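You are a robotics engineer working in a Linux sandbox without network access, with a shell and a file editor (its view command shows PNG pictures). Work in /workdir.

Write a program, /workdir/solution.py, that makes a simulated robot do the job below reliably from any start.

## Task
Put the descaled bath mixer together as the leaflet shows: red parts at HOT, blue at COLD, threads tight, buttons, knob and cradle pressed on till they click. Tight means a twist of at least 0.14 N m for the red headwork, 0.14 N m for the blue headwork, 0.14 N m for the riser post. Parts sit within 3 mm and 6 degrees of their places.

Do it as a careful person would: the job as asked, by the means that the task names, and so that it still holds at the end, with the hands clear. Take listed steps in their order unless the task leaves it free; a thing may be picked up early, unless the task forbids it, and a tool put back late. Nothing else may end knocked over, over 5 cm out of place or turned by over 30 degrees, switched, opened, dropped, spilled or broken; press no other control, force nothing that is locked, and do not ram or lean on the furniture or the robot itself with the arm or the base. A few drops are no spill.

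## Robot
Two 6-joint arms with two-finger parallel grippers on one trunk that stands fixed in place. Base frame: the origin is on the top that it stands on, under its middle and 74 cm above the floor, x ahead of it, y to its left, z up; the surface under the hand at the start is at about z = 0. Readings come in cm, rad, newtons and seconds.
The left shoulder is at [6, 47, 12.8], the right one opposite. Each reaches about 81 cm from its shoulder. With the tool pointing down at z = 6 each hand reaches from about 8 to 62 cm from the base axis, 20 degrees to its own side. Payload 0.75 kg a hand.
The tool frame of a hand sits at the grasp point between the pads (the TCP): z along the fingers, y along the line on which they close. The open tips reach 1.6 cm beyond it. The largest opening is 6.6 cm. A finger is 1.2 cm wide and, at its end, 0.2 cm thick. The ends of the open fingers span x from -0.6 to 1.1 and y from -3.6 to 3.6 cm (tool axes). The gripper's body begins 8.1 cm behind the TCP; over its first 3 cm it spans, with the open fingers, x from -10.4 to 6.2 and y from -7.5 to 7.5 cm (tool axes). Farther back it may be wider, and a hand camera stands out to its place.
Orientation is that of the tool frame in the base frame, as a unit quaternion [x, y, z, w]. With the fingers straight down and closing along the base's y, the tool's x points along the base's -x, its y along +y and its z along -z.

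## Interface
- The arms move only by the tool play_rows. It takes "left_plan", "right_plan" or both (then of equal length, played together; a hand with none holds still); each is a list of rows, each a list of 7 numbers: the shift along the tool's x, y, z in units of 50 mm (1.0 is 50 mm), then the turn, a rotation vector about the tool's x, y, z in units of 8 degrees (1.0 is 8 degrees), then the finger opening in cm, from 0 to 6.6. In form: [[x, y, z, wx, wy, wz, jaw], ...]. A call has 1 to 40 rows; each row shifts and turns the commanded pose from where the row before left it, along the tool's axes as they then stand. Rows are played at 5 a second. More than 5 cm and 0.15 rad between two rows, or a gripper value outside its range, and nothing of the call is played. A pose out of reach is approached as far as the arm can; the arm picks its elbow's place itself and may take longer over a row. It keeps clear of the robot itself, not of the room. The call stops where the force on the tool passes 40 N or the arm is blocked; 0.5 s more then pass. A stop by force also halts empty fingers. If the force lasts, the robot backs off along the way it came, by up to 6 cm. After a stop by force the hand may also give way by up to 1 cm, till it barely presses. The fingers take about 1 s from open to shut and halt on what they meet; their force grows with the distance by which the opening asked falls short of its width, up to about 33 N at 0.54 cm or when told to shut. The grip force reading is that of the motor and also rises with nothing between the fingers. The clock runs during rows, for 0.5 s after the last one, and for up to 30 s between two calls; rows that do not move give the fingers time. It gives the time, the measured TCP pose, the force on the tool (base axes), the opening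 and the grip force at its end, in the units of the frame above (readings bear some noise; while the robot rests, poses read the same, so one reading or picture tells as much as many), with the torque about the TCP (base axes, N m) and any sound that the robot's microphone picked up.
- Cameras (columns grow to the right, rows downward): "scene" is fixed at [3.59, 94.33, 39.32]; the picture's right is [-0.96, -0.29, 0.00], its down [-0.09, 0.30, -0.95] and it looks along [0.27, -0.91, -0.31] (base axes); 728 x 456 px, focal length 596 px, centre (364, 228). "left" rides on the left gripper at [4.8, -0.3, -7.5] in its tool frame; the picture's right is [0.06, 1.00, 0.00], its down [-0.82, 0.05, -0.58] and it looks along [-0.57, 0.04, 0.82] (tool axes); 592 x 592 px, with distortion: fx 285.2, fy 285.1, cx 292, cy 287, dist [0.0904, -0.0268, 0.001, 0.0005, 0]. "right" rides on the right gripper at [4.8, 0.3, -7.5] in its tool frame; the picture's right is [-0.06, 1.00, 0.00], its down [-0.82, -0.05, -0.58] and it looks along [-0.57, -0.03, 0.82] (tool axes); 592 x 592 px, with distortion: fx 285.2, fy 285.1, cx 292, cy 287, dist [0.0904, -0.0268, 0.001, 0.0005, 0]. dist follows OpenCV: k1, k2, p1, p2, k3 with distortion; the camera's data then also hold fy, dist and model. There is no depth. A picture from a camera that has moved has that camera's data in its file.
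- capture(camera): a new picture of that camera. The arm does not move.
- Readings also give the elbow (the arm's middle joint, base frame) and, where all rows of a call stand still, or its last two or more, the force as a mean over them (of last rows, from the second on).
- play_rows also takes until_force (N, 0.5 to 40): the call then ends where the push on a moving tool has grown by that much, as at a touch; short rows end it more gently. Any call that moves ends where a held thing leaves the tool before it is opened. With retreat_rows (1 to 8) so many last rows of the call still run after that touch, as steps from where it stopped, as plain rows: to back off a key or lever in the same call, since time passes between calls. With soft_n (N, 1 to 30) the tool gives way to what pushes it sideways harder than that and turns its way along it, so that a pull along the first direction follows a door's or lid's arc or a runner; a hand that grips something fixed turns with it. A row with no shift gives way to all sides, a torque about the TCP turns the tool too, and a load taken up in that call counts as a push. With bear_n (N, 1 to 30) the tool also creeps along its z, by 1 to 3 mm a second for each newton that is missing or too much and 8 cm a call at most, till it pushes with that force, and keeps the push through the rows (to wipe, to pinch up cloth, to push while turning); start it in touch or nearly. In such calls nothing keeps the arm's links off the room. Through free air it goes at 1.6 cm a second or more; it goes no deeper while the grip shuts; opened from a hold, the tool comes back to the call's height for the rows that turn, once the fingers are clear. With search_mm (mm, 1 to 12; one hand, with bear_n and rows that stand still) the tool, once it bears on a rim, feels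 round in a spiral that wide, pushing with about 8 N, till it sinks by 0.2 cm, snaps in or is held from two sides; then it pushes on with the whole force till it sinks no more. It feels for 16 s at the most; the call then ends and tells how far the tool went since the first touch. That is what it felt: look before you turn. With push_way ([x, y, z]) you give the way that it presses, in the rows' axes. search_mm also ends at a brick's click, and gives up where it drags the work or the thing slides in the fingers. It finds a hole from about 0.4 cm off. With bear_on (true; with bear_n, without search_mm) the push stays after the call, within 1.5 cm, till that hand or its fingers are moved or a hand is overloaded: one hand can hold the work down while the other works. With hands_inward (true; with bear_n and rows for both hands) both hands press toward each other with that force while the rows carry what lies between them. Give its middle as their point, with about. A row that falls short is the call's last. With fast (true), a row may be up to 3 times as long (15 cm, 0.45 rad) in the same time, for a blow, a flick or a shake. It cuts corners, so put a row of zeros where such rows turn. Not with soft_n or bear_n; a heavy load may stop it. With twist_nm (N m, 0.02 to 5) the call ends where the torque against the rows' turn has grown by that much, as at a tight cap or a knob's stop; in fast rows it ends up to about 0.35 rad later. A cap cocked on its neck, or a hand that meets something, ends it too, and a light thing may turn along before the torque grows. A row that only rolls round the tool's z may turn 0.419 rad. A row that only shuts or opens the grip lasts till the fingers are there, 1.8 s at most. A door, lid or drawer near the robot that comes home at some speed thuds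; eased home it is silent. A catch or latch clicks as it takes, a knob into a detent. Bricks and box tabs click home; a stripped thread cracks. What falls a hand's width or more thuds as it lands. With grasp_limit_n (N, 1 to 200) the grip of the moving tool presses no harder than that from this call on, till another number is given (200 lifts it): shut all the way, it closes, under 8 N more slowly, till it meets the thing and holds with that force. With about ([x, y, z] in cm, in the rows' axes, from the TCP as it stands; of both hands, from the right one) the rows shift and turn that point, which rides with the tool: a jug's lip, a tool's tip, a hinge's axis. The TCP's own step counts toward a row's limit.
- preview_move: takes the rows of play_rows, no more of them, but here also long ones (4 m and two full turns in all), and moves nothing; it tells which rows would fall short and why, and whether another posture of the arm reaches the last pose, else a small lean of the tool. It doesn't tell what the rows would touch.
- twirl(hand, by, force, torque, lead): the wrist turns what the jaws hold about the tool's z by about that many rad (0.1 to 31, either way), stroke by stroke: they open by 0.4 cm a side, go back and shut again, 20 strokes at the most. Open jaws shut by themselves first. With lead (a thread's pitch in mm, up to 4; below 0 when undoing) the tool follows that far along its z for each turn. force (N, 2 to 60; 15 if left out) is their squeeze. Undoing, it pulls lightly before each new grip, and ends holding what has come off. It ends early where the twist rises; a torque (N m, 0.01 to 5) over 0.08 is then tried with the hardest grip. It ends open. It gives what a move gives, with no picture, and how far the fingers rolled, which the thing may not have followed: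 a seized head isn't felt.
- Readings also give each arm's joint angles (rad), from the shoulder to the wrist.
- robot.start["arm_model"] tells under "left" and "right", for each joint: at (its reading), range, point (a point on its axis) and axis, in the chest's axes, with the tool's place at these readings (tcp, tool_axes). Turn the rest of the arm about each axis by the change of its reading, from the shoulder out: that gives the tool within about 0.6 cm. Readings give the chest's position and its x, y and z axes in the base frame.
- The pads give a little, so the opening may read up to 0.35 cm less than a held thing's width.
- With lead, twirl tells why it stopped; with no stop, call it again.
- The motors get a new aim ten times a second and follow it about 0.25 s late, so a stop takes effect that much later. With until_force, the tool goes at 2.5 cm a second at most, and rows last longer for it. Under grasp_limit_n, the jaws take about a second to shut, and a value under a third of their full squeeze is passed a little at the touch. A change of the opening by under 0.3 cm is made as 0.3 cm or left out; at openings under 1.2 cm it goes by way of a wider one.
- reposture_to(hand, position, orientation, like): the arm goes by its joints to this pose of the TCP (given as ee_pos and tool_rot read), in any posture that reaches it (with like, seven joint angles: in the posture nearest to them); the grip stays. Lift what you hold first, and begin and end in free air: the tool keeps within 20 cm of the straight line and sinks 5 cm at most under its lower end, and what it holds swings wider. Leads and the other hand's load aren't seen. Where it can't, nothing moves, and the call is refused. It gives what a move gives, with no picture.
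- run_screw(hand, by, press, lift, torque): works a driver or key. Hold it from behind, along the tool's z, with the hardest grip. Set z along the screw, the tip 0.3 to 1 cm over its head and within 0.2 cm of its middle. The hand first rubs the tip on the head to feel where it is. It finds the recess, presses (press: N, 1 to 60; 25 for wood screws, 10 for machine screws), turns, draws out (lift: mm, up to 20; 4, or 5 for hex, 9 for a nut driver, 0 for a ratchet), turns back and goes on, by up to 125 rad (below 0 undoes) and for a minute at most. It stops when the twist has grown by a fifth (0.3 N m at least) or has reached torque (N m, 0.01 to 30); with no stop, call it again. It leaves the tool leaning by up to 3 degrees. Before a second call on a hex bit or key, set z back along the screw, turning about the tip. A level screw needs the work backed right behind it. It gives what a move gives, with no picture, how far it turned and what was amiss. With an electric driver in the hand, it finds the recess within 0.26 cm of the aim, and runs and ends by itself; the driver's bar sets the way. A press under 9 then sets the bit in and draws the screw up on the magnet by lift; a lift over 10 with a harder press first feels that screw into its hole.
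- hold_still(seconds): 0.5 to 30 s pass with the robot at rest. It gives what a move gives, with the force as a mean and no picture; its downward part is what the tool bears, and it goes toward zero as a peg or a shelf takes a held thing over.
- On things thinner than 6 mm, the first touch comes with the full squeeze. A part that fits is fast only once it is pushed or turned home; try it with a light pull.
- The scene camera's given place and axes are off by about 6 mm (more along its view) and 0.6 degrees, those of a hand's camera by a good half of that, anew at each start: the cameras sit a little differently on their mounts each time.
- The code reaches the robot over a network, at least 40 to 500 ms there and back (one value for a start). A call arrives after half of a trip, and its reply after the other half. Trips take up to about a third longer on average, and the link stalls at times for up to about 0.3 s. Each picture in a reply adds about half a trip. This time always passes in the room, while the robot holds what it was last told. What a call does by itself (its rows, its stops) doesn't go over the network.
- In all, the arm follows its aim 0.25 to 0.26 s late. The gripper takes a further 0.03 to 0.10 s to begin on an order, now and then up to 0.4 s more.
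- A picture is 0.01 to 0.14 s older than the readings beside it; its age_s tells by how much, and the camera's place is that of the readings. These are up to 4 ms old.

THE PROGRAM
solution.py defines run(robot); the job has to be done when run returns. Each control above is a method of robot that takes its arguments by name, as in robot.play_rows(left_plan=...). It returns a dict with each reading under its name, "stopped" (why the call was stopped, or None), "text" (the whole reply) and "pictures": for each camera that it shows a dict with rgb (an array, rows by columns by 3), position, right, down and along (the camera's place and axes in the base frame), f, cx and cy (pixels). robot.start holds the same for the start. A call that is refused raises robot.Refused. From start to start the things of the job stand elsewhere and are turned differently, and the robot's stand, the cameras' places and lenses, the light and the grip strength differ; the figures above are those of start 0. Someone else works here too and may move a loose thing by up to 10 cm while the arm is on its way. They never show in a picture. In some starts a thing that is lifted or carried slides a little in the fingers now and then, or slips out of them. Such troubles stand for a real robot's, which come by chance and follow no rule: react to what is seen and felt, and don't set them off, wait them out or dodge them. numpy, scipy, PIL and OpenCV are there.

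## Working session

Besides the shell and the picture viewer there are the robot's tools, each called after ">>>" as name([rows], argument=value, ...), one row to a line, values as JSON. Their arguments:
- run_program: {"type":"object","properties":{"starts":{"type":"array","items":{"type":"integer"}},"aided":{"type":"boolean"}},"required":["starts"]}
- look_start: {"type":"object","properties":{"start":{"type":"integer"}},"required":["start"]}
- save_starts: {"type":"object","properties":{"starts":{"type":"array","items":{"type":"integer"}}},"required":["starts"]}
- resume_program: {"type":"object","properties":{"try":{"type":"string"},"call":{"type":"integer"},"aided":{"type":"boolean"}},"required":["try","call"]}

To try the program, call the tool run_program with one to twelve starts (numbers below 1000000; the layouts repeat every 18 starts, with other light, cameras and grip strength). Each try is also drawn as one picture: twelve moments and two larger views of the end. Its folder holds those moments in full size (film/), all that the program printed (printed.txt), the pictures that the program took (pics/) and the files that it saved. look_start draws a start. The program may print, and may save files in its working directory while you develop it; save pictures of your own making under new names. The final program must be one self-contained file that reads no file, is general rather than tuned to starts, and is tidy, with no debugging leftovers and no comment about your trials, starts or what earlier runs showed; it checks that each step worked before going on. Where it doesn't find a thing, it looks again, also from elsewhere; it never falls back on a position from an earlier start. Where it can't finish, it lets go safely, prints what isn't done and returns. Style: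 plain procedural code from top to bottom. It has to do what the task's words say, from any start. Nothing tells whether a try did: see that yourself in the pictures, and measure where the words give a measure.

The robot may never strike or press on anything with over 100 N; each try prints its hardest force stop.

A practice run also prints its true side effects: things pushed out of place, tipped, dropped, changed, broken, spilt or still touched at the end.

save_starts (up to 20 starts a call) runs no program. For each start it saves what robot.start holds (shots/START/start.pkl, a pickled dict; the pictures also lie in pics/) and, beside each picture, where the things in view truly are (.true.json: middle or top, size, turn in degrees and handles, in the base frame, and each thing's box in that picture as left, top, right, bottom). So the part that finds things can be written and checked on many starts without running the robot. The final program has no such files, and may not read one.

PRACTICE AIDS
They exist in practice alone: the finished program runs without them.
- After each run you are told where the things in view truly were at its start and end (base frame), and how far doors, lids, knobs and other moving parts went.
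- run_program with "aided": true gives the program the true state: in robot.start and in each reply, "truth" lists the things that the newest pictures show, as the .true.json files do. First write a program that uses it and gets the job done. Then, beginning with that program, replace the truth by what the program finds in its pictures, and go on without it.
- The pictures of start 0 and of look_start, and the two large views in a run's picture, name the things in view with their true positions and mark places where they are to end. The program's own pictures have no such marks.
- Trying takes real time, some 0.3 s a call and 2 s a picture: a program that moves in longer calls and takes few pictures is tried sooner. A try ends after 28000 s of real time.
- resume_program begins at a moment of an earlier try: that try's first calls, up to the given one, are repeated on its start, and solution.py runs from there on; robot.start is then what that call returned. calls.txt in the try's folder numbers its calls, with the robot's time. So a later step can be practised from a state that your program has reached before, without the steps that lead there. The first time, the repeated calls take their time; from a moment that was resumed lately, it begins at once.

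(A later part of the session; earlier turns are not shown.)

```bash
cd /workdir && ls && wc -l src/*.py && ls runs | tail -20 && cat build.py && cat lg.sh
```

```text
__pycache__
a.txt
b.txt
base0.py
bench.py
boot.py
build.py
col.pkl
crops.py
crops2.py
dev0.py
devhook.py
ed.py
errm.py
find0.txt
find1.txt
find4.txt
find5.txt
fing.pkl
fr.py
gt.py
inst_button.pkl
inst_cradle.pkl
inst_handle.pkl
inst_handset.pkl
inst_headwork.pkl
inst_jumper.pkl
inst_knob.pkl
inst_mixer.pkl
inst_piston.pkl
inst_riser.pkl
inst_shroud.pkl
kin.py
kin0.py
lg.sh
lib.py
m_dev.py
m_exp.py
m_fric.py
m_map.py
m_survey.py
mats.pkl
mont.py
old
pics
r.sh
refine.py
runs
sfm.py
shots
solution.py
src
start0
t_bias.py
t_c.py
t_cal.py
t_cloud.py
t_col.py
t_col2.py
t_e.py
t_find.py
t_fing.py
t_fing2.py
t_fing3.py
t_fol.py
t_force.py
t_fr.py
t_grip.py
t_grp.py
t_h.py
t_leaf.py
t_map.py
t_mat.py
t_peg.py
t_plan.py
t_reach.py
t_rect.py
t_t.py
t_tw.py
t_v.py
t_x.py
tab.py
v
   198 src/p1_arm.py
   175 src/p2_motion.py
   217 src/p3_calib.py
   167 src/p4_shapes.py
   176 src/p5_fit.py
   320 src/p6_find.py
   313 src/p7_plan.py
   192 src/p8_see.py
   473 src/p9_job.py
  2231 total
012_start26
012_start33
012_start35
012_start50
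013_start15
013_start16
013_start17
013_start19
013_start20
013_start22
013_start24
013_start25
013_start28
013_start44
014_start29
014_start36
014_start39
014_start41
014_start45
014_start48
"""build.py [main.py]  -> dev solution.py ; build.py final -> clean solution.py"""
import sys,glob,re,os
src=''.join(open(f).read() for f in sorted(glob.glob('/workdir/src/p*.py')))
if sys.argv[1:]==['final']:
    out=''.join(l for l in src.splitlines(True) if not l.rstrip().endswith('#DEV'))
else:
    main=open(sys.argv[1]).read().replace('__RESUME__',repr(os.path.abspath(sys.argv[2]) if len(sys.argv)>2 else None))
    out=("import os,sys\nos.environ['OMP_NUM_THREADS']=os.environ['OPENBLAS_NUM_THREADS']='1'\nsys.path.insert(0,'/workdir')\nfrom devhook import *\n"+src+'\ncv2.setNumThreads(1)\n'+main+
         "\n_run=run\ndef run(robot):\n    try: _run(Wrap(robot))\n    finally: dbg('END wall',round(time.time()-T0),'cpu',round(time.process_time()))\n")
compile(out,'solution.py','exec'); open('/workdir/solution.py','w').write(out); print('built',len(out.splitlines()),'lines')
#!/bin/bash
# lg.sh RUN [pattern]  -> filtered log
grep -v "^  " runs/$1/dbg.txt | sed -E 's/ \/ (left|right) joints allow a turn about the tool.s z of: \[[^]]*\]//; s/(left|right) joints allow a turn about the tool.s z of: \[[^]]*\]( \/ )?//' | grep -v "SAYS $" | grep -E "${2:-.}" | cut -c1-${3:-220}
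```

```bash
cd /workdir && cat src/p9_job.py | head -420
```

```text
# ---------------------------------------------------------------- the job
# For each step: the part, where it comes to rest on the mixer, how far above that it is clear of the mixer,
# how far above that it has to be in line, and what makes it fast.  A step that comes twice is checked again.

HOT, COLD = -9, 9
STEPS = [{"kind": kind, "place": vec(*place), "clear": clear, "mouth": mouth, "how": how}
         for kind, place, clear, mouth, how in (
             ("piston", (0, 0, 7.2), 1.9, 1.88, "drop"),
             ("jumper", (HOT, 0, 6.9), 1.6, 1.57, "drop"),
             ("jumper", (COLD, 0, 6.9), 1.6, 1.57, "drop"),
             ("red headwork", (HOT, 0, 8.27), 1.65, 1.63, "screw"),
             ("blue headwork", (COLD, 0, 8.27), 1.65, 1.63, "screw"),
             ("shroud", (HOT, 0, 8.55), 6.0, 3.15, "set"),
             ("shroud", (COLD, 0, 8.55), 6.0, 3.15, "set"),
             ("handle", (HOT, 0, 11.6), 2.9, 2.9, "set"),
             ("handle", (COLD, 0, 11.6), 2.9, 2.9, "set"),
             ("knob", (0, -5.6, 8.2), 1.0, 1.0, "press"),
             ("red button", (HOT, 0, 13.6), 0.9, 0.9, "press"),
             ("handle", (HOT, 0, 11.6), 2.9, 2.9, "set"),
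             ("blue button", (COLD, 0, 13.6), 0.9, 0.9, "press"),
             ("handle", (COLD, 0, 11.6), 2.9, 2.9, "set"),
             ("riser", (0, 0, 8.75), 1.7, 0.75, "screw"),
             ("cradle", (0, 0, 17.8), 1.2, 1.15, "press"),
             ("handset", (0.28, 0, 20.9), 2.5, 1.1, "set"))]
THREAD_DEPTH, THREAD_PITCH = 0.53, 0.18
AMPLE_TWIST, ENOUGH_TWIST = 0.34, 0.235

# The fingertips' height on a part and its width there: first for running it down, last for making it tight.
SCREW_HOLDS = {"headwork": [(1.15, 2.8)], "riser": [(3.4, 1.4), (1.05, 3.5)]}


def grasp(plan):
    """Takes hold of a part."""
    thing, hand, grip = plan["thing"], plan["hand"], plan["grip"]
    arm, opening = ARM[hand], plan["width"] + plan["spare"]
    JOB["tried"].append(plan["at"])
    work_with(hand)
    travel(hand, backed_off(plan["at"], 5), OPEN)
    on_thing = chain(inverse(thing["pose"]), plan["at"])
    sight_loose(thing, look(hand))
    tell(None, thing, "take")  #DEV
    at = chain(thing["pose"], on_thing)
    slide(hand, backed_off(at, 2.5), jaw=opening, rest=2)
    for enough in (0.15, 0.25, 0.4):
        miss = slide(hand, at, free=False)
        if norm(miss) < enough or miss[2] > 0.7:
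            break
    dbg("at part", 10 * miss, arm["force"])  #DEV
    if norm(miss) > 0.4:
        raise Setback("something is in the fingers' way")
    position, R = chain(inverse(tool(hand)), chain(at, inverse(grip)))
    set_jaw(hand, 0)
    dbg("opening", arm["opening"])  #DEV
    if not max(plan["width"] - 0.6, 0.25) < arm["opening"] < plan["width"] + 0.45:
        set_jaw(hand, opening)
        thing["lost"] = True
        raise Setback("the fingers did not shut on the part")
    centre, axis = position + R @ plan["point"], R @ plan["axis"]
    R = swing(axis, axis * vec(1, 0, 1)) @ R
    arm.update(held=thing, plan=plan, squeezed=arm["opening"], grip=inverse((centre * vec(1, 0, 1) - R @ plan["point"], R)))


def take(things, goal):
    """Takes up one of these parts, or first what is in its way, and lifts it clear."""
    plan = plan_fetch(things, goal)
    dbg("PLAN", goal["kind"], plan["cost"], *([] if plan["cost"] == np.inf else [plan["thing"]["kind"], "direct" if "place" in plan["goal"] else "relay", plan["hand"], plan["key"], middle_of(plan["thing"])]))  #DEV
    if plan["cost"] == np.inf:
        things[0]["lost"] = True
        raise Setback(f"there is no way to take the {goal['kind']}")
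    grasp(plan)
    rise(plan["hand"], 7 if plan["thing"]["pose"][0][2] > 6 else 4)


def bring(hand, seat, height, **manner):
    """Moves the held part to a height over its seat; tells by how much it misses that."""
    slide(hand, chain(shifted(seat, height * UP), ARM[hand]["grip"]), **manner)
    miss = held_pose(hand)[0] - seat[0] - height * UP
    dbg("bring %.2f" % height, 10 * miss, ARM[hand]["force"])  #DEV
    return miss


def sight_work(hand, goal, anew=False):
    view = look(hand)
    sight_held(hand, view)
    if "place" in goal:
        sight_mixer(view, anew)


def lower(hand, goal, spin):
    """Lowers the held part onto its seat.  Where it meets a rim, it is tried again at the likeliest place left."""
    arm = ARM[hand]
    floor = release_height(goal, spin, arm["grip"], arm["plan"]["width"])
    spots = box_points((-0.45, -0.45, 0), (0.45, 0.45, 0), 0.05)
    passes = np.exp(-(norm(spots[:, None] - spots) / 0.13) ** 4)
    belief = np.exp(-0.5 * (norm(spots) / 0.11) ** 2) + 0.08 * np.exp(-0.5 * (norm(spots) / 0.25) ** 2)
    rim, aim, odds = goal["mouth"], np.zeros(3), belief
    stem = mixer()["pose"][1] @ JOB.get(("stem", *goal["place"][:2]), np.zeros(3))
    for peck in range(9):
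        seat = seat_of(goal, spin)
        for _ in range(2):
            if norm(bring(hand, shifted(seat, aim + stem * (rim > 1)), rim + 0.35) / vec(0.09, 0.09, 0.3)) < 1:
                break
        first, last = max(rim - 0.45, floor - 0.3), floor - 0.3 * (floor == 0)
        for height in np.linspace(first, last, int(max(first - last, 0) / 0.8 + 0.9) + 1):
            miss = bring(hand, shifted(seat, aim + stem * (height > 1)), height, step=0.3, free=False)
            if miss[2] > 0.65 or miss[2] > 0.15 and arm["force"][2] > 6:
                break
        level = height + miss[2]
        if level < floor + (0.15 + 0.06 * peck if goal["how"] == "screw" else 0.4):
            return
        tell(hand, arm["held"], "blocked at %.2f" % level)  #DEV
        tried = (aim + miss) * vec(1, 1, 0)
        odds = (odds if abs(level - rim) < 0.6 else belief) * (1 - 0.9 * np.exp(-(norm(spots - tried) / 0.13) ** 4))
        bring(hand, shifted(seat, tried + stem * (level > 1)), level + 0.4)
        sight_work(hand, goal)
        rim, aim = level, spots[(passes @ odds).argmax()]
    raise Setback(f"the {goal['kind']} does not go onto its seat")


def press_down(hand, point, forces):
    """Presses harder and harder until something clicks."""
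    start = tool(hand)[0]
    for force in forces:
        if JOB["clicks"] or norm(tool(hand)[0] - start) > 0.6:
            break
        push(hand, -force * UP, point)
        dbg("push", force, 10 * (tool(hand)[0] - start), ARM[hand]["force"])  #DEV


def let_go(hand):
    """Opens the fingers as far as there is room, and lifts them off the part."""
    arm = ARM[hand]
    tree, width = solid(all_but(arm["held"])), arm["plan"]["width"]
    relax(hand)
    arm["held"]["pose"], arm["held"] = held_pose(hand), None
    set_jaw(hand, next((opening for opening in (OPEN, width + 2) if crowding([tool(hand)], opening, tree) < 0.5), width + 1))
    rise(hand, 3.5)
    if arm["jaw"] < OPEN:
        set_jaw(hand, OPEN)


def put(hand, goal, spin):
    """Brings the held part to a goal, lets go of it and looks where it then is."""
    arm = ARM[hand]
    thing, hover = arm["held"], chain(shifted(seat_of(goal, spin), (goal["clear"] + 0.9) * UP), arm["grip"])
    backs = [hover[1] @ BACK_OFF * share for share in (1, 0.5)]
    poses = [shifted(hover, np.r_[back[:2], max(back[2], 0.7)]) for back in backs] + [shifted(hover, 0.7 * UP)]
    travel(hand, next((pose for pose in poses if strain(hand, pose) < np.inf), hover))
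    sight_work(hand, goal, anew=True)
    cost = put_cost(dict(arm["plan"], grip=arm["grip"]), goal, spin, solid(all_but(thing)))
    JOB["tried"].append(chain(seat_of(goal, spin), arm["grip"]))
    if cost == np.inf:
        raise Setback("the part has moved in the fingers")
    bring(hand, seat_of(goal, spin), goal["clear"] + 0.9)
    if "pose" in goal:
        floor = release_height(goal, spin, arm["grip"], arm["plan"]["width"])
        for height in (0.3, -0.1 if floor else -0.25):
            bring(hand, seat_of(goal, spin), floor + height, step=0.3, free=False)
        thing["lost"] = True
        return let_go(hand)
    sight_work(hand, goal)
    JOB["clicks"] = 0
    lower(hand, goal, spin)
    if goal["how"] == "press" and tool(hand)[1][2, 2] < -0.85:
        press_down(hand, held_pose(hand)[0], (12, 18, 24))
    let_go(hand)
    sight_seated(thing, goal, look(hand))


def sight_seated(thing, goal, view, depth=0.0):
    """Looks at a part that should be on its seat, or that much deeper."""
    tell(None, thing, "seated")  #DEV
    sight_mixer(view)
    seat = seat_of(goal)[0] - depth * UP, levelled(thing["pose"][1])
    sight_part(thing, view, [seat, thing["pose"]], [0.12, 0.12, 0.15, 0.04, 0.04, 0.06])


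def is_seated(thing, goal):
    position, R = chain(inverse(seat_of(goal)), thing["pose"])
    height = position[2] - np.clip(position[2], -THREAD_DEPTH * (goal["how"] == "screw"), 0.12 * (goal["how"] == "drop"))
    limits = vec(0.27, 0.3, 0.06 + 0.1 / norm(thing["shape"]["centres"]).max())
    dbg("seat?", position, np.degrees([angle(R[:, 2], UP), out_of_line(thing, goal)]))  #DEV
    clicked = goal["how"] == "press" and JOB["clicks"]
    return (vec(norm(position[:2]), abs(height), angle(R[:, 2], UP)) < limits * (2 if clicked else 1)).all()


def out_of_line(thing, goal):
    """How far a part with arms is turned about its own axis from the nearest way in which it is to stand."""
    R, period = seat_of(goal)[1].T @ thing["pose"][1], 2 * np.pi / len(spins_of(thing["kind"], goal))
    return ((np.arctan2(R[1, 0], R[0, 0]) + period / 2) % period - period / 2) * (period > 1)


def turn_into_line(thing, goal):
    """Turns a part on its seat."""
    tree, options = solid(all_but(thing)), []
    for option in pick_options(thing, THINGS):
        hand, end = option["hand"], chain(chain(thing["pose"], (0 * UP, rot_z(-out_of_line(thing, goal)))), option["grip"])
        if strain(hand, end) < np.inf and abs(joints_for(hand, end) - joints_for(hand, option["at"])).max() < 2:
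            cost = option["cost"] + strain(hand, end) + crowding([end], option["width"] + 1, tree)
            options.append(dict(option, cost=cost + 0.01 * norm(tool(hand)[0] - end[0]), thing=thing, goal=goal, spin=0))
    plan = cheapest(options)
    dbg("TURN", thing["kind"], plan["cost"], np.degrees(out_of_line(thing, goal)))  #DEV
    if plan["cost"] == np.inf:
        raise Setback(f"there is no way to turn the {thing['kind']}")
    hand = plan["hand"]
    grasp(plan)
    sight_work(hand, goal, anew=True)
    thing["pose"] = held_pose(hand)
    slide(hand, chain(chain(thing["pose"], (0 * UP, rot_z(-out_of_line(thing, goal)))), ARM[hand]["grip"]), free=False)
    let_go(hand)
    sight_seated(thing, goal, look(hand))


def press(thing, goal):
    """Presses a part home with the shut fingertips."""
    tree, points, options = solid(THINGS), thing["shape"]["centres"], []
    top = points[norm(points[:, :2]) < 0.5, 2].max()
    hover = points[:, 2].max() - top + 2
    for hand, yaw, lean in product(HANDS, np.arange(12) * np.pi / 6, (0, 0.2, 0.4, 0.6)):
        R = rot_z(yaw) @ rot_x(lean) @ DOWN
        at = seat_of(goal)[0] + top * UP - R @ TIP, R
        cost = effort(hand, [at, shifted(at, hover * UP)]) + 3 * lean + crowding([shifted(at, 0.6 * UP)], 0, tree)
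        options.append({"cost": cost + 0.01 * norm(gap(tool(hand), at) * vec(1, 1, 1, 5, 5, 5)), "hand": hand, "at": at})
    plan = cheapest(options)
    dbg("PRESS", plan["cost"], plan["hand"], plan["at"][1][:, 2])  #DEV
    if plan["cost"] == np.inf:
        raise Setback("the part's top is out of reach")
    hand, R = plan["hand"], plan["at"][1]
    JOB["tried"].append(plan["at"])
    work_with(hand)
    travel(hand, shifted(plan["at"], hover * UP), OPEN)
    sight_seated(thing, goal, look(hand))
    at = seat_of(goal)[0] + top * UP - R @ TIP, R
    set_jaw(hand, 0)
    slide(hand, shifted(at, 0.8 * UP))
    for height in (0.3, -0.3):
        slide(hand, shifted(at, height * UP), step=0.3, free=height > 0)
    press_down(hand, at[0] + R @ TIP, (16, 22, 27, 31, 35))
    relax(hand)
    rise(hand, hover + 0.5)
    set_jaw(hand, OPEN)
    sight_seated(thing, goal, look(hand))


def roll(hand, by, step=0.29, **options):
    """Turns the last joint alone."""
    turns = [*np.linspace(0, by, int(abs(by) / step) + 2)[1:], by]
    return send(hand, [commanded(hand) + vec(0, 0, 0, 0, 0, turn) for turn in turns], **options)


def screwing_plan(thing, goal):
    """The hand that screws a part down, and the readings of its last joint between which it has room."""
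    height, width = SCREW_HOLDS[thing["kind"].split()[-1]][0]
    tree, options, turns = solid(all_but(thing)), [], np.arange(-11, 12) * np.pi / 12
    for hand in HANDS:
        q = joints_for(hand, (seat_of(goal)[0] + (height + TIP[2]) * UP, DOWN))
        if q is not None:
            poses = [true_tool(hand, np.r_[q[:5], turn], ARM[hand]["play"]) for turn in turns]
            free = room(poses, *hand_points(width + 1.5), tree) > 0.6
            for count, first in product((21, 17, 13, 9, 5), range(len(turns))):
                if free[first:first + count + 1].sum() > count:
                    cost = strain(hand, poses[first]) + 8 / count + 0.01 * norm(tool(hand)[0] - poses[0][0])
                    options.append({"cost": cost, "hand": hand, "at": poses[first], "ends": turns[[first, first + count]]})
    return cheapest(options)


def twist(hand):
    """The torque, in N m, with which the wrist turns a thread in."""
    return -ARM[hand]["torque"] @ forward(hand, ARM[hand]["q"])[1][:, 2]


def tighten(hand, end, width):
    """Turns on in small steps till the twist is ample; gives the most twist that lasted for two of them."""
    arm, twists = ARM[hand], [0, 0]
    while len(twists) < 30 and arm["q"][5] < end and arm["opening"] > width - 0.45 and min(twists[-2:]) < AMPLE_TWIST:
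        roll(hand, 0.035 if twists[-1] < AMPLE_TWIST else 0.012)
        twists.append(twist(hand))
        if len(twists) > 7 and np.median(twists[-5:]) < 0.12:
            break
    dbg("twist", arm["q"][5], arm["opening"], [round(100 * t) for t in twists[2:]], arm["force"])  #DEV
    return max(map(min, twists, twists[1:]))


def turn_in(hand, thing, goal, first, last):
    """Turns the part under the hand in, stroke by stroke; gives the twist that it was made tight with."""
    arm, holds = ARM[hand], SCREW_HOLDS[thing["kind"].split()[-1]]
    across = thing["pose"][1][:, 1] @ tool(hand)[1]
    flats, turned, twists, snug = arm["q"][5] + np.arctan2(-across[0], across[1]), 0, [0], False
    for _ in range(int(32 / (last - first)) + 6):
        height, width = holds[-1 if snug else 0]
        set_jaw(hand, width + 1.3)
        if snug:
            slide(hand, shifted(tool(hand), 0.4 * UP))
        roll(hand, first + (flats - first) % (np.pi / 3) - arm["q"][5])
        sight_mixer(look(hand))
        sunk = THREAD_DEPTH if snug else min(turned / 2 / np.pi * THREAD_PITCH, THREAD_DEPTH)
        at = seat_of(goal)[0] + (height + TIP[2] - sunk) * UP, levelled(tool(hand)[1] @ DOWN) @ DOWN
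        if norm(slide(hand, at, step=0.6, free=not snug) / vec(0.1, 0.1, 1 if snug else 0.25)) > 1:
            slide(hand, at, free=not snug)
        set_jaw(hand, 0)
        dbg("stroke", 10 * (tool(hand)[0] - at[0]), arm["opening"], twist(hand), arm["force"])  #DEV
        if arm["opening"] < width - 0.6:
            break
        slide(hand, shifted(tool(hand), -(0.3 if snug else 0.1) * UP), free=False)
        stroke = last - arm["q"][5]
        ran = roll(hand, stroke, 0.09 if snug or turned + stroke > 17 else 0.29, twist_nm=0.12)
        dbg("rolled", ran, stroke - last + arm["q"][5], 10 * (tool(hand)[0] - at[0]), arm["opening"], twist(hand), arm["force"])  #DEV
        if (not ran or twist(hand) > 0.14) and (height, width) == holds[-1]:
            twists.append(tighten(hand, last + 0.1, width))
        if twists[-1] >= AMPLE_TWIST or sum(vec(*twists) > ENOUGH_TWIST) >= 3:
            break
        flats, turned = arm["q"][5], turned + stroke - last + arm["q"][5]
        snug = len(holds) > 1 and (snug or not ran or turned > 22)
    relax(hand)
    set_jaw(hand, width + 1.3)
    return max(twists)


def screw(thing, goal):
    """Screws a part down; tells whether it got tight."""
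    plan = screwing_plan(thing, goal)
    if plan["cost"] == np.inf:
        raise Setback("the thread is out of reach")
    hand = plan["hand"]
    dbg("SCREW", hand, plan["cost"], plan["ends"])  #DEV
    work_with(hand)
    travel(hand, true_tool(hand, lifted(hand, joints_for(hand, plan["at"]), 1), ARM[hand]["play"]), OPEN)
    sight_seated(thing, goal, look(hand))
    reached = turn_in(hand, thing, goal, *plan["ends"])
    rise(hand, 3.5)
    set_jaw(hand, OPEN)
    sight_seated(thing, goal, look(hand), THREAD_DEPTH)
    return reached > ENOUGH_TWIST and (thing["pose"][0] - seat_of(goal)[0])[2] < 0.3 - THREAD_DEPTH


def deliver(hand, goal):
    """Brings the held part to the goal, or sets it down where it can be taken up better."""
    arm = ARM[hand]
    thing, plan = arm["held"], arm["plan"]
    if plan.pop("thing", None) is None:
        plan = best_plan(thing, goal if thing["kind"] == goal.get("kind") else None, [dict(plan, grip=arm["grip"], cost=0)])
        dbg("REPLAN", plan["cost"], "place" in plan.get("goal", ()))  #DEV
    if plan["cost"] == np.inf:
        raise Setback(f"there is no way to set the {thing['kind']} down")
    put(hand, plan["goal"], plan["spin"])


def make_fast(thing, goal):
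    """Does the next thing that a part on its seat needs; tells whether that was the last."""
    if abs(out_of_line(thing, goal)) > 0.06:
        turn_into_line(thing, goal)
    elif goal["how"] == "press" and not JOB["clicks"]:
        press(thing, goal)
    elif goal["how"] != "screw" or screw(thing, goal):
        join_to_mixer(thing, goal)
        return True
    return False


def advance(goal):
    """Does the next thing that a step needs; tells whether the step is then done."""
    lost = [thing for thing in [mixer()] + THINGS if thing.get("lost")]
    holding = [hand for hand in HANDS if ARM[hand]["held"]]
    things = [thing for thing in THINGS if thing["kind"] == goal["kind"]]
    begun = [thing for thing in things if norm(thing["pose"][0] - seat_of(goal)[0]) < 4]
    if lost:
        find_again(lost[0])
    elif holding:
        deliver(holding[0], goal)
    elif tuple(goal["place"]) in JOB["fitted"]:
        check_again(goal)
    elif not things:
        find([goal["kind"]], look_all_over() + look_all_over(), *TABLE)
    elif begun and is_seated(begun[0], goal):
        return make_fast(begun[0], goal)
    elif begun and not begun[0].get("just found"):
        find_again(begun[0])
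    else:
        take(begun or things, goal)
    return False


def reshape_mixer():
    mixer()["shape"] = joined(KINDS["mixer"][0], *[moved(KINDS[kind][0], pose) for kind, pose in JOB["fitted"].values()])


def join_to_mixer(thing, goal):
    """Makes a part that is in place a piece of the mixer's shape."""
    position, R = chain(inverse(mixer()["pose"]), thing["pose"])
    place = goal["place"] - THREAD_DEPTH * (goal["how"] == "screw") * UP
    offset = 0.6 * (position - place) * vec(1, 1, 0) * (goal["kind"] == "jumper")
    JOB["stem", place[0], place[1]] = offset
    JOB["fitted"][tuple(goal["place"])] = thing["kind"], (place + offset, levelled(R))
    THINGS[:] = all_but(thing)
    reshape_mixer()


def check_again(goal):
    """Makes a part that was put in place earlier a thing of its own again, and looks at it."""
    kind, pose = JOB["fitted"].pop(tuple(goal["place"]))
    reshape_mixer()
    THINGS.append(new_thing(kind, chain(mixer()["pose"], pose)))
    sight_seated(THINGS[-1], goal, look(min(HANDS, key=lambda hand: norm(tool(hand)[0] - seat_of(goal)[0]))))


def withdraw():
    """After a setback, notes a part that has slipped out, and lifts the hand that was at work."""
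    for hand in HANDS:
        arm = ARM[hand]
        if arm["held"] and arm["opening"] < arm["squeezed"] / 2:
            arm["held"].update(pose=held_pose(hand), lost=True)
            arm["held"] = None
        if room([shifted(tool(hand), -3 * UP)], *hand_points(arm["opening"]), solid(THINGS))[0] < 1 or arm["held"]:
            if not arm["held"] and arm["jaw"] < arm["opening"]:
                set_jaw(hand, arm["opening"] + 1)
            rise(hand, 4)
```

```bash
cd /workdir && tail -n +420 src/p9_job.py; cat m_dev.py; cat devhook.py; for s in 36 39 41 45 29 48; do echo == $s; ./lg.sh 014_start$s "SETBACK|TURN|END|twist" 160; done
```

```text
def install(goal):
    """Works at a step until it is done; gives what keeps it from being done, if anything."""
    JOB["tried"], JOB["clicks"], trouble, upset = [], 0, "it could not be made fast", False
    searches = JOB["searches"]
    for _ in range(24):
        snapshot(goal)  #DEV
        if JOB["searches"] > searches + 5:
            return "a thing was not found"
        try:
            if upset:
                upset = False
                withdraw()
            if advance(goal):
                return None
        except Setback as setback:
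            dbg("SETBACK", setback)  #DEV
            trouble, upset = str(setback), True
    return trouble


def clear_hands():
    """Sets down what is still held and takes both hands away."""
    for hand in HANDS:
        for _ in range(3):
            try:
                withdraw()
                if ARM[hand]["held"]:
                    ARM[hand]["plan"].pop("thing", None)
                    deliver(hand, {})
                park(hand)
                break
            except Setback as setback:
                print("While clearing the hands:", setback)


def run(robot):
    begin(robot)
    todo = list(STEPS)
    try:
        trouble = resume(todo) and None if RESUME else None if survey() else "the mixer was not found"  #DEV
        """  #DEV
        trouble = None if survey() else "the mixer was not found"
        """  #DEV
    except Setback as setback:
        trouble = str(setback)
    while todo and not trouble:
        trouble = install(todo[0])
        todo = todo if trouble else todo[1:]
        dbg("DONE", len(STEPS) - len(todo), trouble)  #DEV
    if THINGS:
        clear_hands()
    if todo:
        print(f"Not done ({trouble}):", ", ".join(step["kind"] for step in todo))

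NAMES={'mixer':'bath mixer body','jumper':'washer jumper','shroud':'bell shroud','piston':'diverter piston','handle':'cross handle','handset':'shower handset','red button':'red index button','blue button':'blue index button','knob':'diverter knob','riser':'riser post','cradle':'handset cradle'}
def show(v,thing,tag):
    u=project(v,local(v['camera'],points_of(thing)))[0]; c=(u.min(0)+u.max(0))/2; h=np.ptp(u,axis=0).max()*0.75+10
    if tag=='mixer' or h>230: c,h=vec(290,230),230
    s=180/h; M=np.array([[s,0,180-s*c[0]],[0,s,180-s*c[1]]]); im=cv2.warpAffine(v['rgb'][:,:,::-1].copy(),M,(360,360),flags=cv2.INTER_CUBIC)
    for p in outline_points(v,thing['shape'],thing['pose'])[1]@M[:,:2].T+M[:,2]: cv2.circle(im,tuple(np.int32(p*16).tolist()),12,(0,255,0),-1,cv2.LINE_AA,4)
    cv2.imwrite('s%04d_%s.jpg'%(LAST['n'],tag),im)
def tell(hand,thing,tag):
    """true place of the thing on the mixer"""
    if not LAST['truth']: return
    if hand: look(hand)
    T=LAST['truth']; m=[t for t in T if t['name']=='bath mixer body']
    if m: LAST['m']=m[0]
    if 'm' not in LAST: return
    m=LAST['m']; R=rot_z(np.radians(m['yaw'])); M=(vec(*m['centre'])*vec(1,1,0)+R@vec(0,2.3,0),R)
    p=held_pose(hand)[0] if hand and ARM[hand]['held'] else thing['pose'][0]
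    c=[t for t in T if t['name']==NAMES.get(thing['kind'],thing['kind'])]
    if not c: return dbg('TRUE',tag,'unseen')
    t=min(c,key=lambda t:norm(vec(*t['centre'])-p)); q=thing['shape']['quads'].reshape(-1,3); mid=(q.min(0)+q.max(0))/2
    dbg('TRUE',tag,thing['kind'],local(M,vec(*t['centre']))-mid,'tilt',t['tilt'],'yaw',(t['yaw']-m['yaw']+180)%360-180,'mixer',m['centre'],m['yaw'])
RESUME=__RESUME__
def snapshot(goal):
    A={h:{k:v for k,v in ARM[h].items() if k not in('maps','inside')} for h in HANDS}
    T=[dict(t) for t in THINGS]; ids={id(t):n for t,n in zip(THINGS,T)}
    for t in T:
        if t['kind'] in KINDS and t['kind']!='mixer': t['shape']=None
    for h in HANDS:
        if A[h]['held']: A[h]['held']=ids[id(A[h]['held'])]
        if 'plan' in A[h]: A[h]['plan']={k:(True if k=='thing' else v) for k,v in A[h]['plan'].items()}
    pickle.dump((A,T,{k:v for k,v in JOB.items() if k not in('robot','cloud')},[s is goal for s in STEPS].index(True),LAST.get('m')),open('state%04d.pkl'%LAST['n'],'wb'))
def resume(todo):
    A,T,J,k,m=pickle.load(open(RESUME,'rb'))
    for h in HANDS: ARM[h].update(A[h])
    for t in T: t['shape']=t['shape'] or KINDS[t['kind']][0]
    THINGS[:]=T; JOB.update(J)
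    if 'fitted' not in J:
        k+=2*(k>=12); JOB['fitted']={tuple(g['place']):(g['kind'],(g['place']-THREAD_DEPTH*(g['how']=='screw')*UP,EYE)) for g in STEPS[:k]}
    del todo[:k]
    if m: LAST['m']=m
    return True
"""dev: wraps the robot so that every call and reply is recorded; dbg() goes to dbg.txt"""
import pickle,time,os,cv2,numpy as np
T0=time.time(); REC=[]; LAST={'t':0.0,'n':0,'truth':None}
def dbg(*a,level=1):
    with np.printoptions(precision=2,suppress=True,linewidth=220):
        s=' '.join(('%.3g'%x if isinstance(x,(float,np.floating)) else str(x)) for x in a)
    with open('dbg.txt','a') as f: f.write(('  ' if level>1 else '')+'[%d %.0fs] '%(LAST['n'],LAST['t'])+s+'\n')
def keep(name,k,r):
    d={a:b for a,b in r.items() if a!='pictures'}; d['pictures']={}
    for c,p in r.get('pictures',{}).items():
        f='im%04d_%s.png'%(LAST['n'],c[0]); cv2.imwrite(f,p['rgb'][:,:,::-1]); d['pictures'][c]=dict({a:b for a,b in p.items() if a!='rgb'},file=f)
    LAST['t']=r.get('time',LAST['t']); LAST['truth']=r.get('truth',LAST['truth'])
    with open('rec.pkl','ab') as f: pickle.dump((LAST['n'],name,k,d,time.time()-T0),f)
def stash(kind,**k):
    with open('stash.pkl','ab') as f: pickle.dump((LAST['n'],kind,k),f)
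class Wrap:
    def __init__(s,robot): s.r=robot; s.start=robot.start; s.Refused=robot.Refused; keep('start',{},robot.start)
    def __getattr__(s,name):
        def f(**k):
            r=getattr(s.r,name)(**k); LAST['n']+=1; keep(name,k,r); return r
        return f
== 36
[104 224s] twist 0.653 2.54 [22, 22, 17, 25, 27, 24, 19, 25, 51, 53] [-0.8 -2.1 -0.8]
[187 346s] TURN handle 0.686 -14.1
[199 364s] TURN handle 0.659 14.1
[286 515s] twist -1.84 3.39 [18, 20, 22, 23, 26, 24, 26, 27, 39, 45] [-0.4 -2.9  0.4]
[321 565s] TURN cradle 2.15 -39.4
[342 610s] TURN cradle 1.03 51.6
[386 701s] END wall 1661 cpu 69
== 39
[102 231s] twist 0.766 2.55 [19, 14, 17, 14, 13, 24, 8, 28, 26, 56, 63] [-0.4 -0.9  1.4]
[153 330s] SETBACK the red button is not where it was
[181 382s] TURN handle 0.927 -15.8
[195 412s] TURN handle 0.665 13.7
[277 574s] twist -1.73 3.4 [18, 26, 26, 26, 27, 32, 54, 57] [-1.2  0.7  1.1]
[312 632s] TURN cradle 1.72 -41.5
[332 674s] TURN cradle 1.47 39.9
[376 772s] END wall 1756 cpu 73
== 41
[101 222s] twist 0.706 2.55 [15, 16, 17, 16, 23, 12, 22, 25, 26, 58, 67] [-1.1 -0.2  2.6]
[196 384s] TURN handle 0.54 13.7
[209 400s] TURN handle 0.655 -14.5
[295 575s] twist -2.3 3.44 [26, 29, 26, 27, 26, 48, 57] [ 0.5 -1.7  1.8]
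[328 629s] TURN cradle 5.05 37
[348 673s] TURN cradle 3.87 -39.8
[390 771s] END wall 1838 cpu 90
== 45
[99 221s] twist 1.37 2.55 [17, 21, 19, 27, 27, 27, 27, 32, 52, 62] [-2.3  1.   4.7]
[188 384s] TURN handle 0.565 -16.3
[199 400s] TURN handle 0.561 14
[306 610s] twist -2.09 3.5 [19, 23, 25, 29, 25, 29, 35, 35] [-0.9  0.8  2. ]
[332 655s] TURN cradle 1.14 -40.9
[353 702s] TURN cradle 0.625 39.6
[396 798s] END wall 1860 cpu 84
== 29
[104 221s] twist 0.87 2.55 [19, 19, 21, 22, 23, 24, 27, 23, 25, 40, 49] [-1.5  0.  -0.6]
[179 342s] TURN handle 0.564 12.7
[190 356s] TURN handle 0.604 -16.2
[271 501s] twist -1.63 3.39 [20, 23, 21, 26, 28, 25, 26, 32, 30, 37, 42] [1.1 2.1 1. ]
[305 549s] TURN cradle 1.36 40.5
[317 574s] SETBACK the cradle is not where it was
[346 644s] END wall 1539 cpu 60
== 48
[94 249s] twist 1.57 2.55 [4, 43, 48] [-0.4 -0.7 -0.3]
[161 374s] TURN handle 0.564 -15.6
[172 392s] TURN handle 0.671 16.2
[226 477s] SETBACK the riser is not where it was
[285 585s] SETBACK the riser is not where it was
[371 782s] twist -1.63 3.38 [20, 24, 22, 25, 28, 29, 34, 30, 31, 42, 49] [1.2 2.  1.8]
[398 827s] TURN cradle 0.618 -39.8
[419 876s] TURN cradle 0.371 39.7
[490 1031s] END wall 2417 cpu 147
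```

```bash
cd /workdir && cp -r src old/src_014 && python3 build.py m_dev.py && df -h /workdir | tail -1 && du -sh runs && free -m && ps aux --sort=-%mem | head -5 | cut -c1-150
```

```text
built 2283 lines
/dev/vda        252G   17G   65G  21% /
16G	runs
               total        used        free      shared  buff/cache   available
Mem:            3984         344        3673          13         181        3639
Swap:              0           0           0
USER       PID %CPU %MEM    VSZ   RSS TTY      STAT START   TIME COMMAND
root         1  0.5  0.3  65604 13388 ?        S<Ll Jan03   1:07 /process_api --firecracker-init --addr 0.0.0.0:2024 --max-ws-buffer-size 32768 --bloc
agent     1872  0.0  0.1   6008  4956 ?        Ss   Jan03   0:00 bash /dev/fd/3
agent     8669  0.0  0.1   7112  4216 ?        R    00:28   0:00 ps aux --sort=-%mem
```

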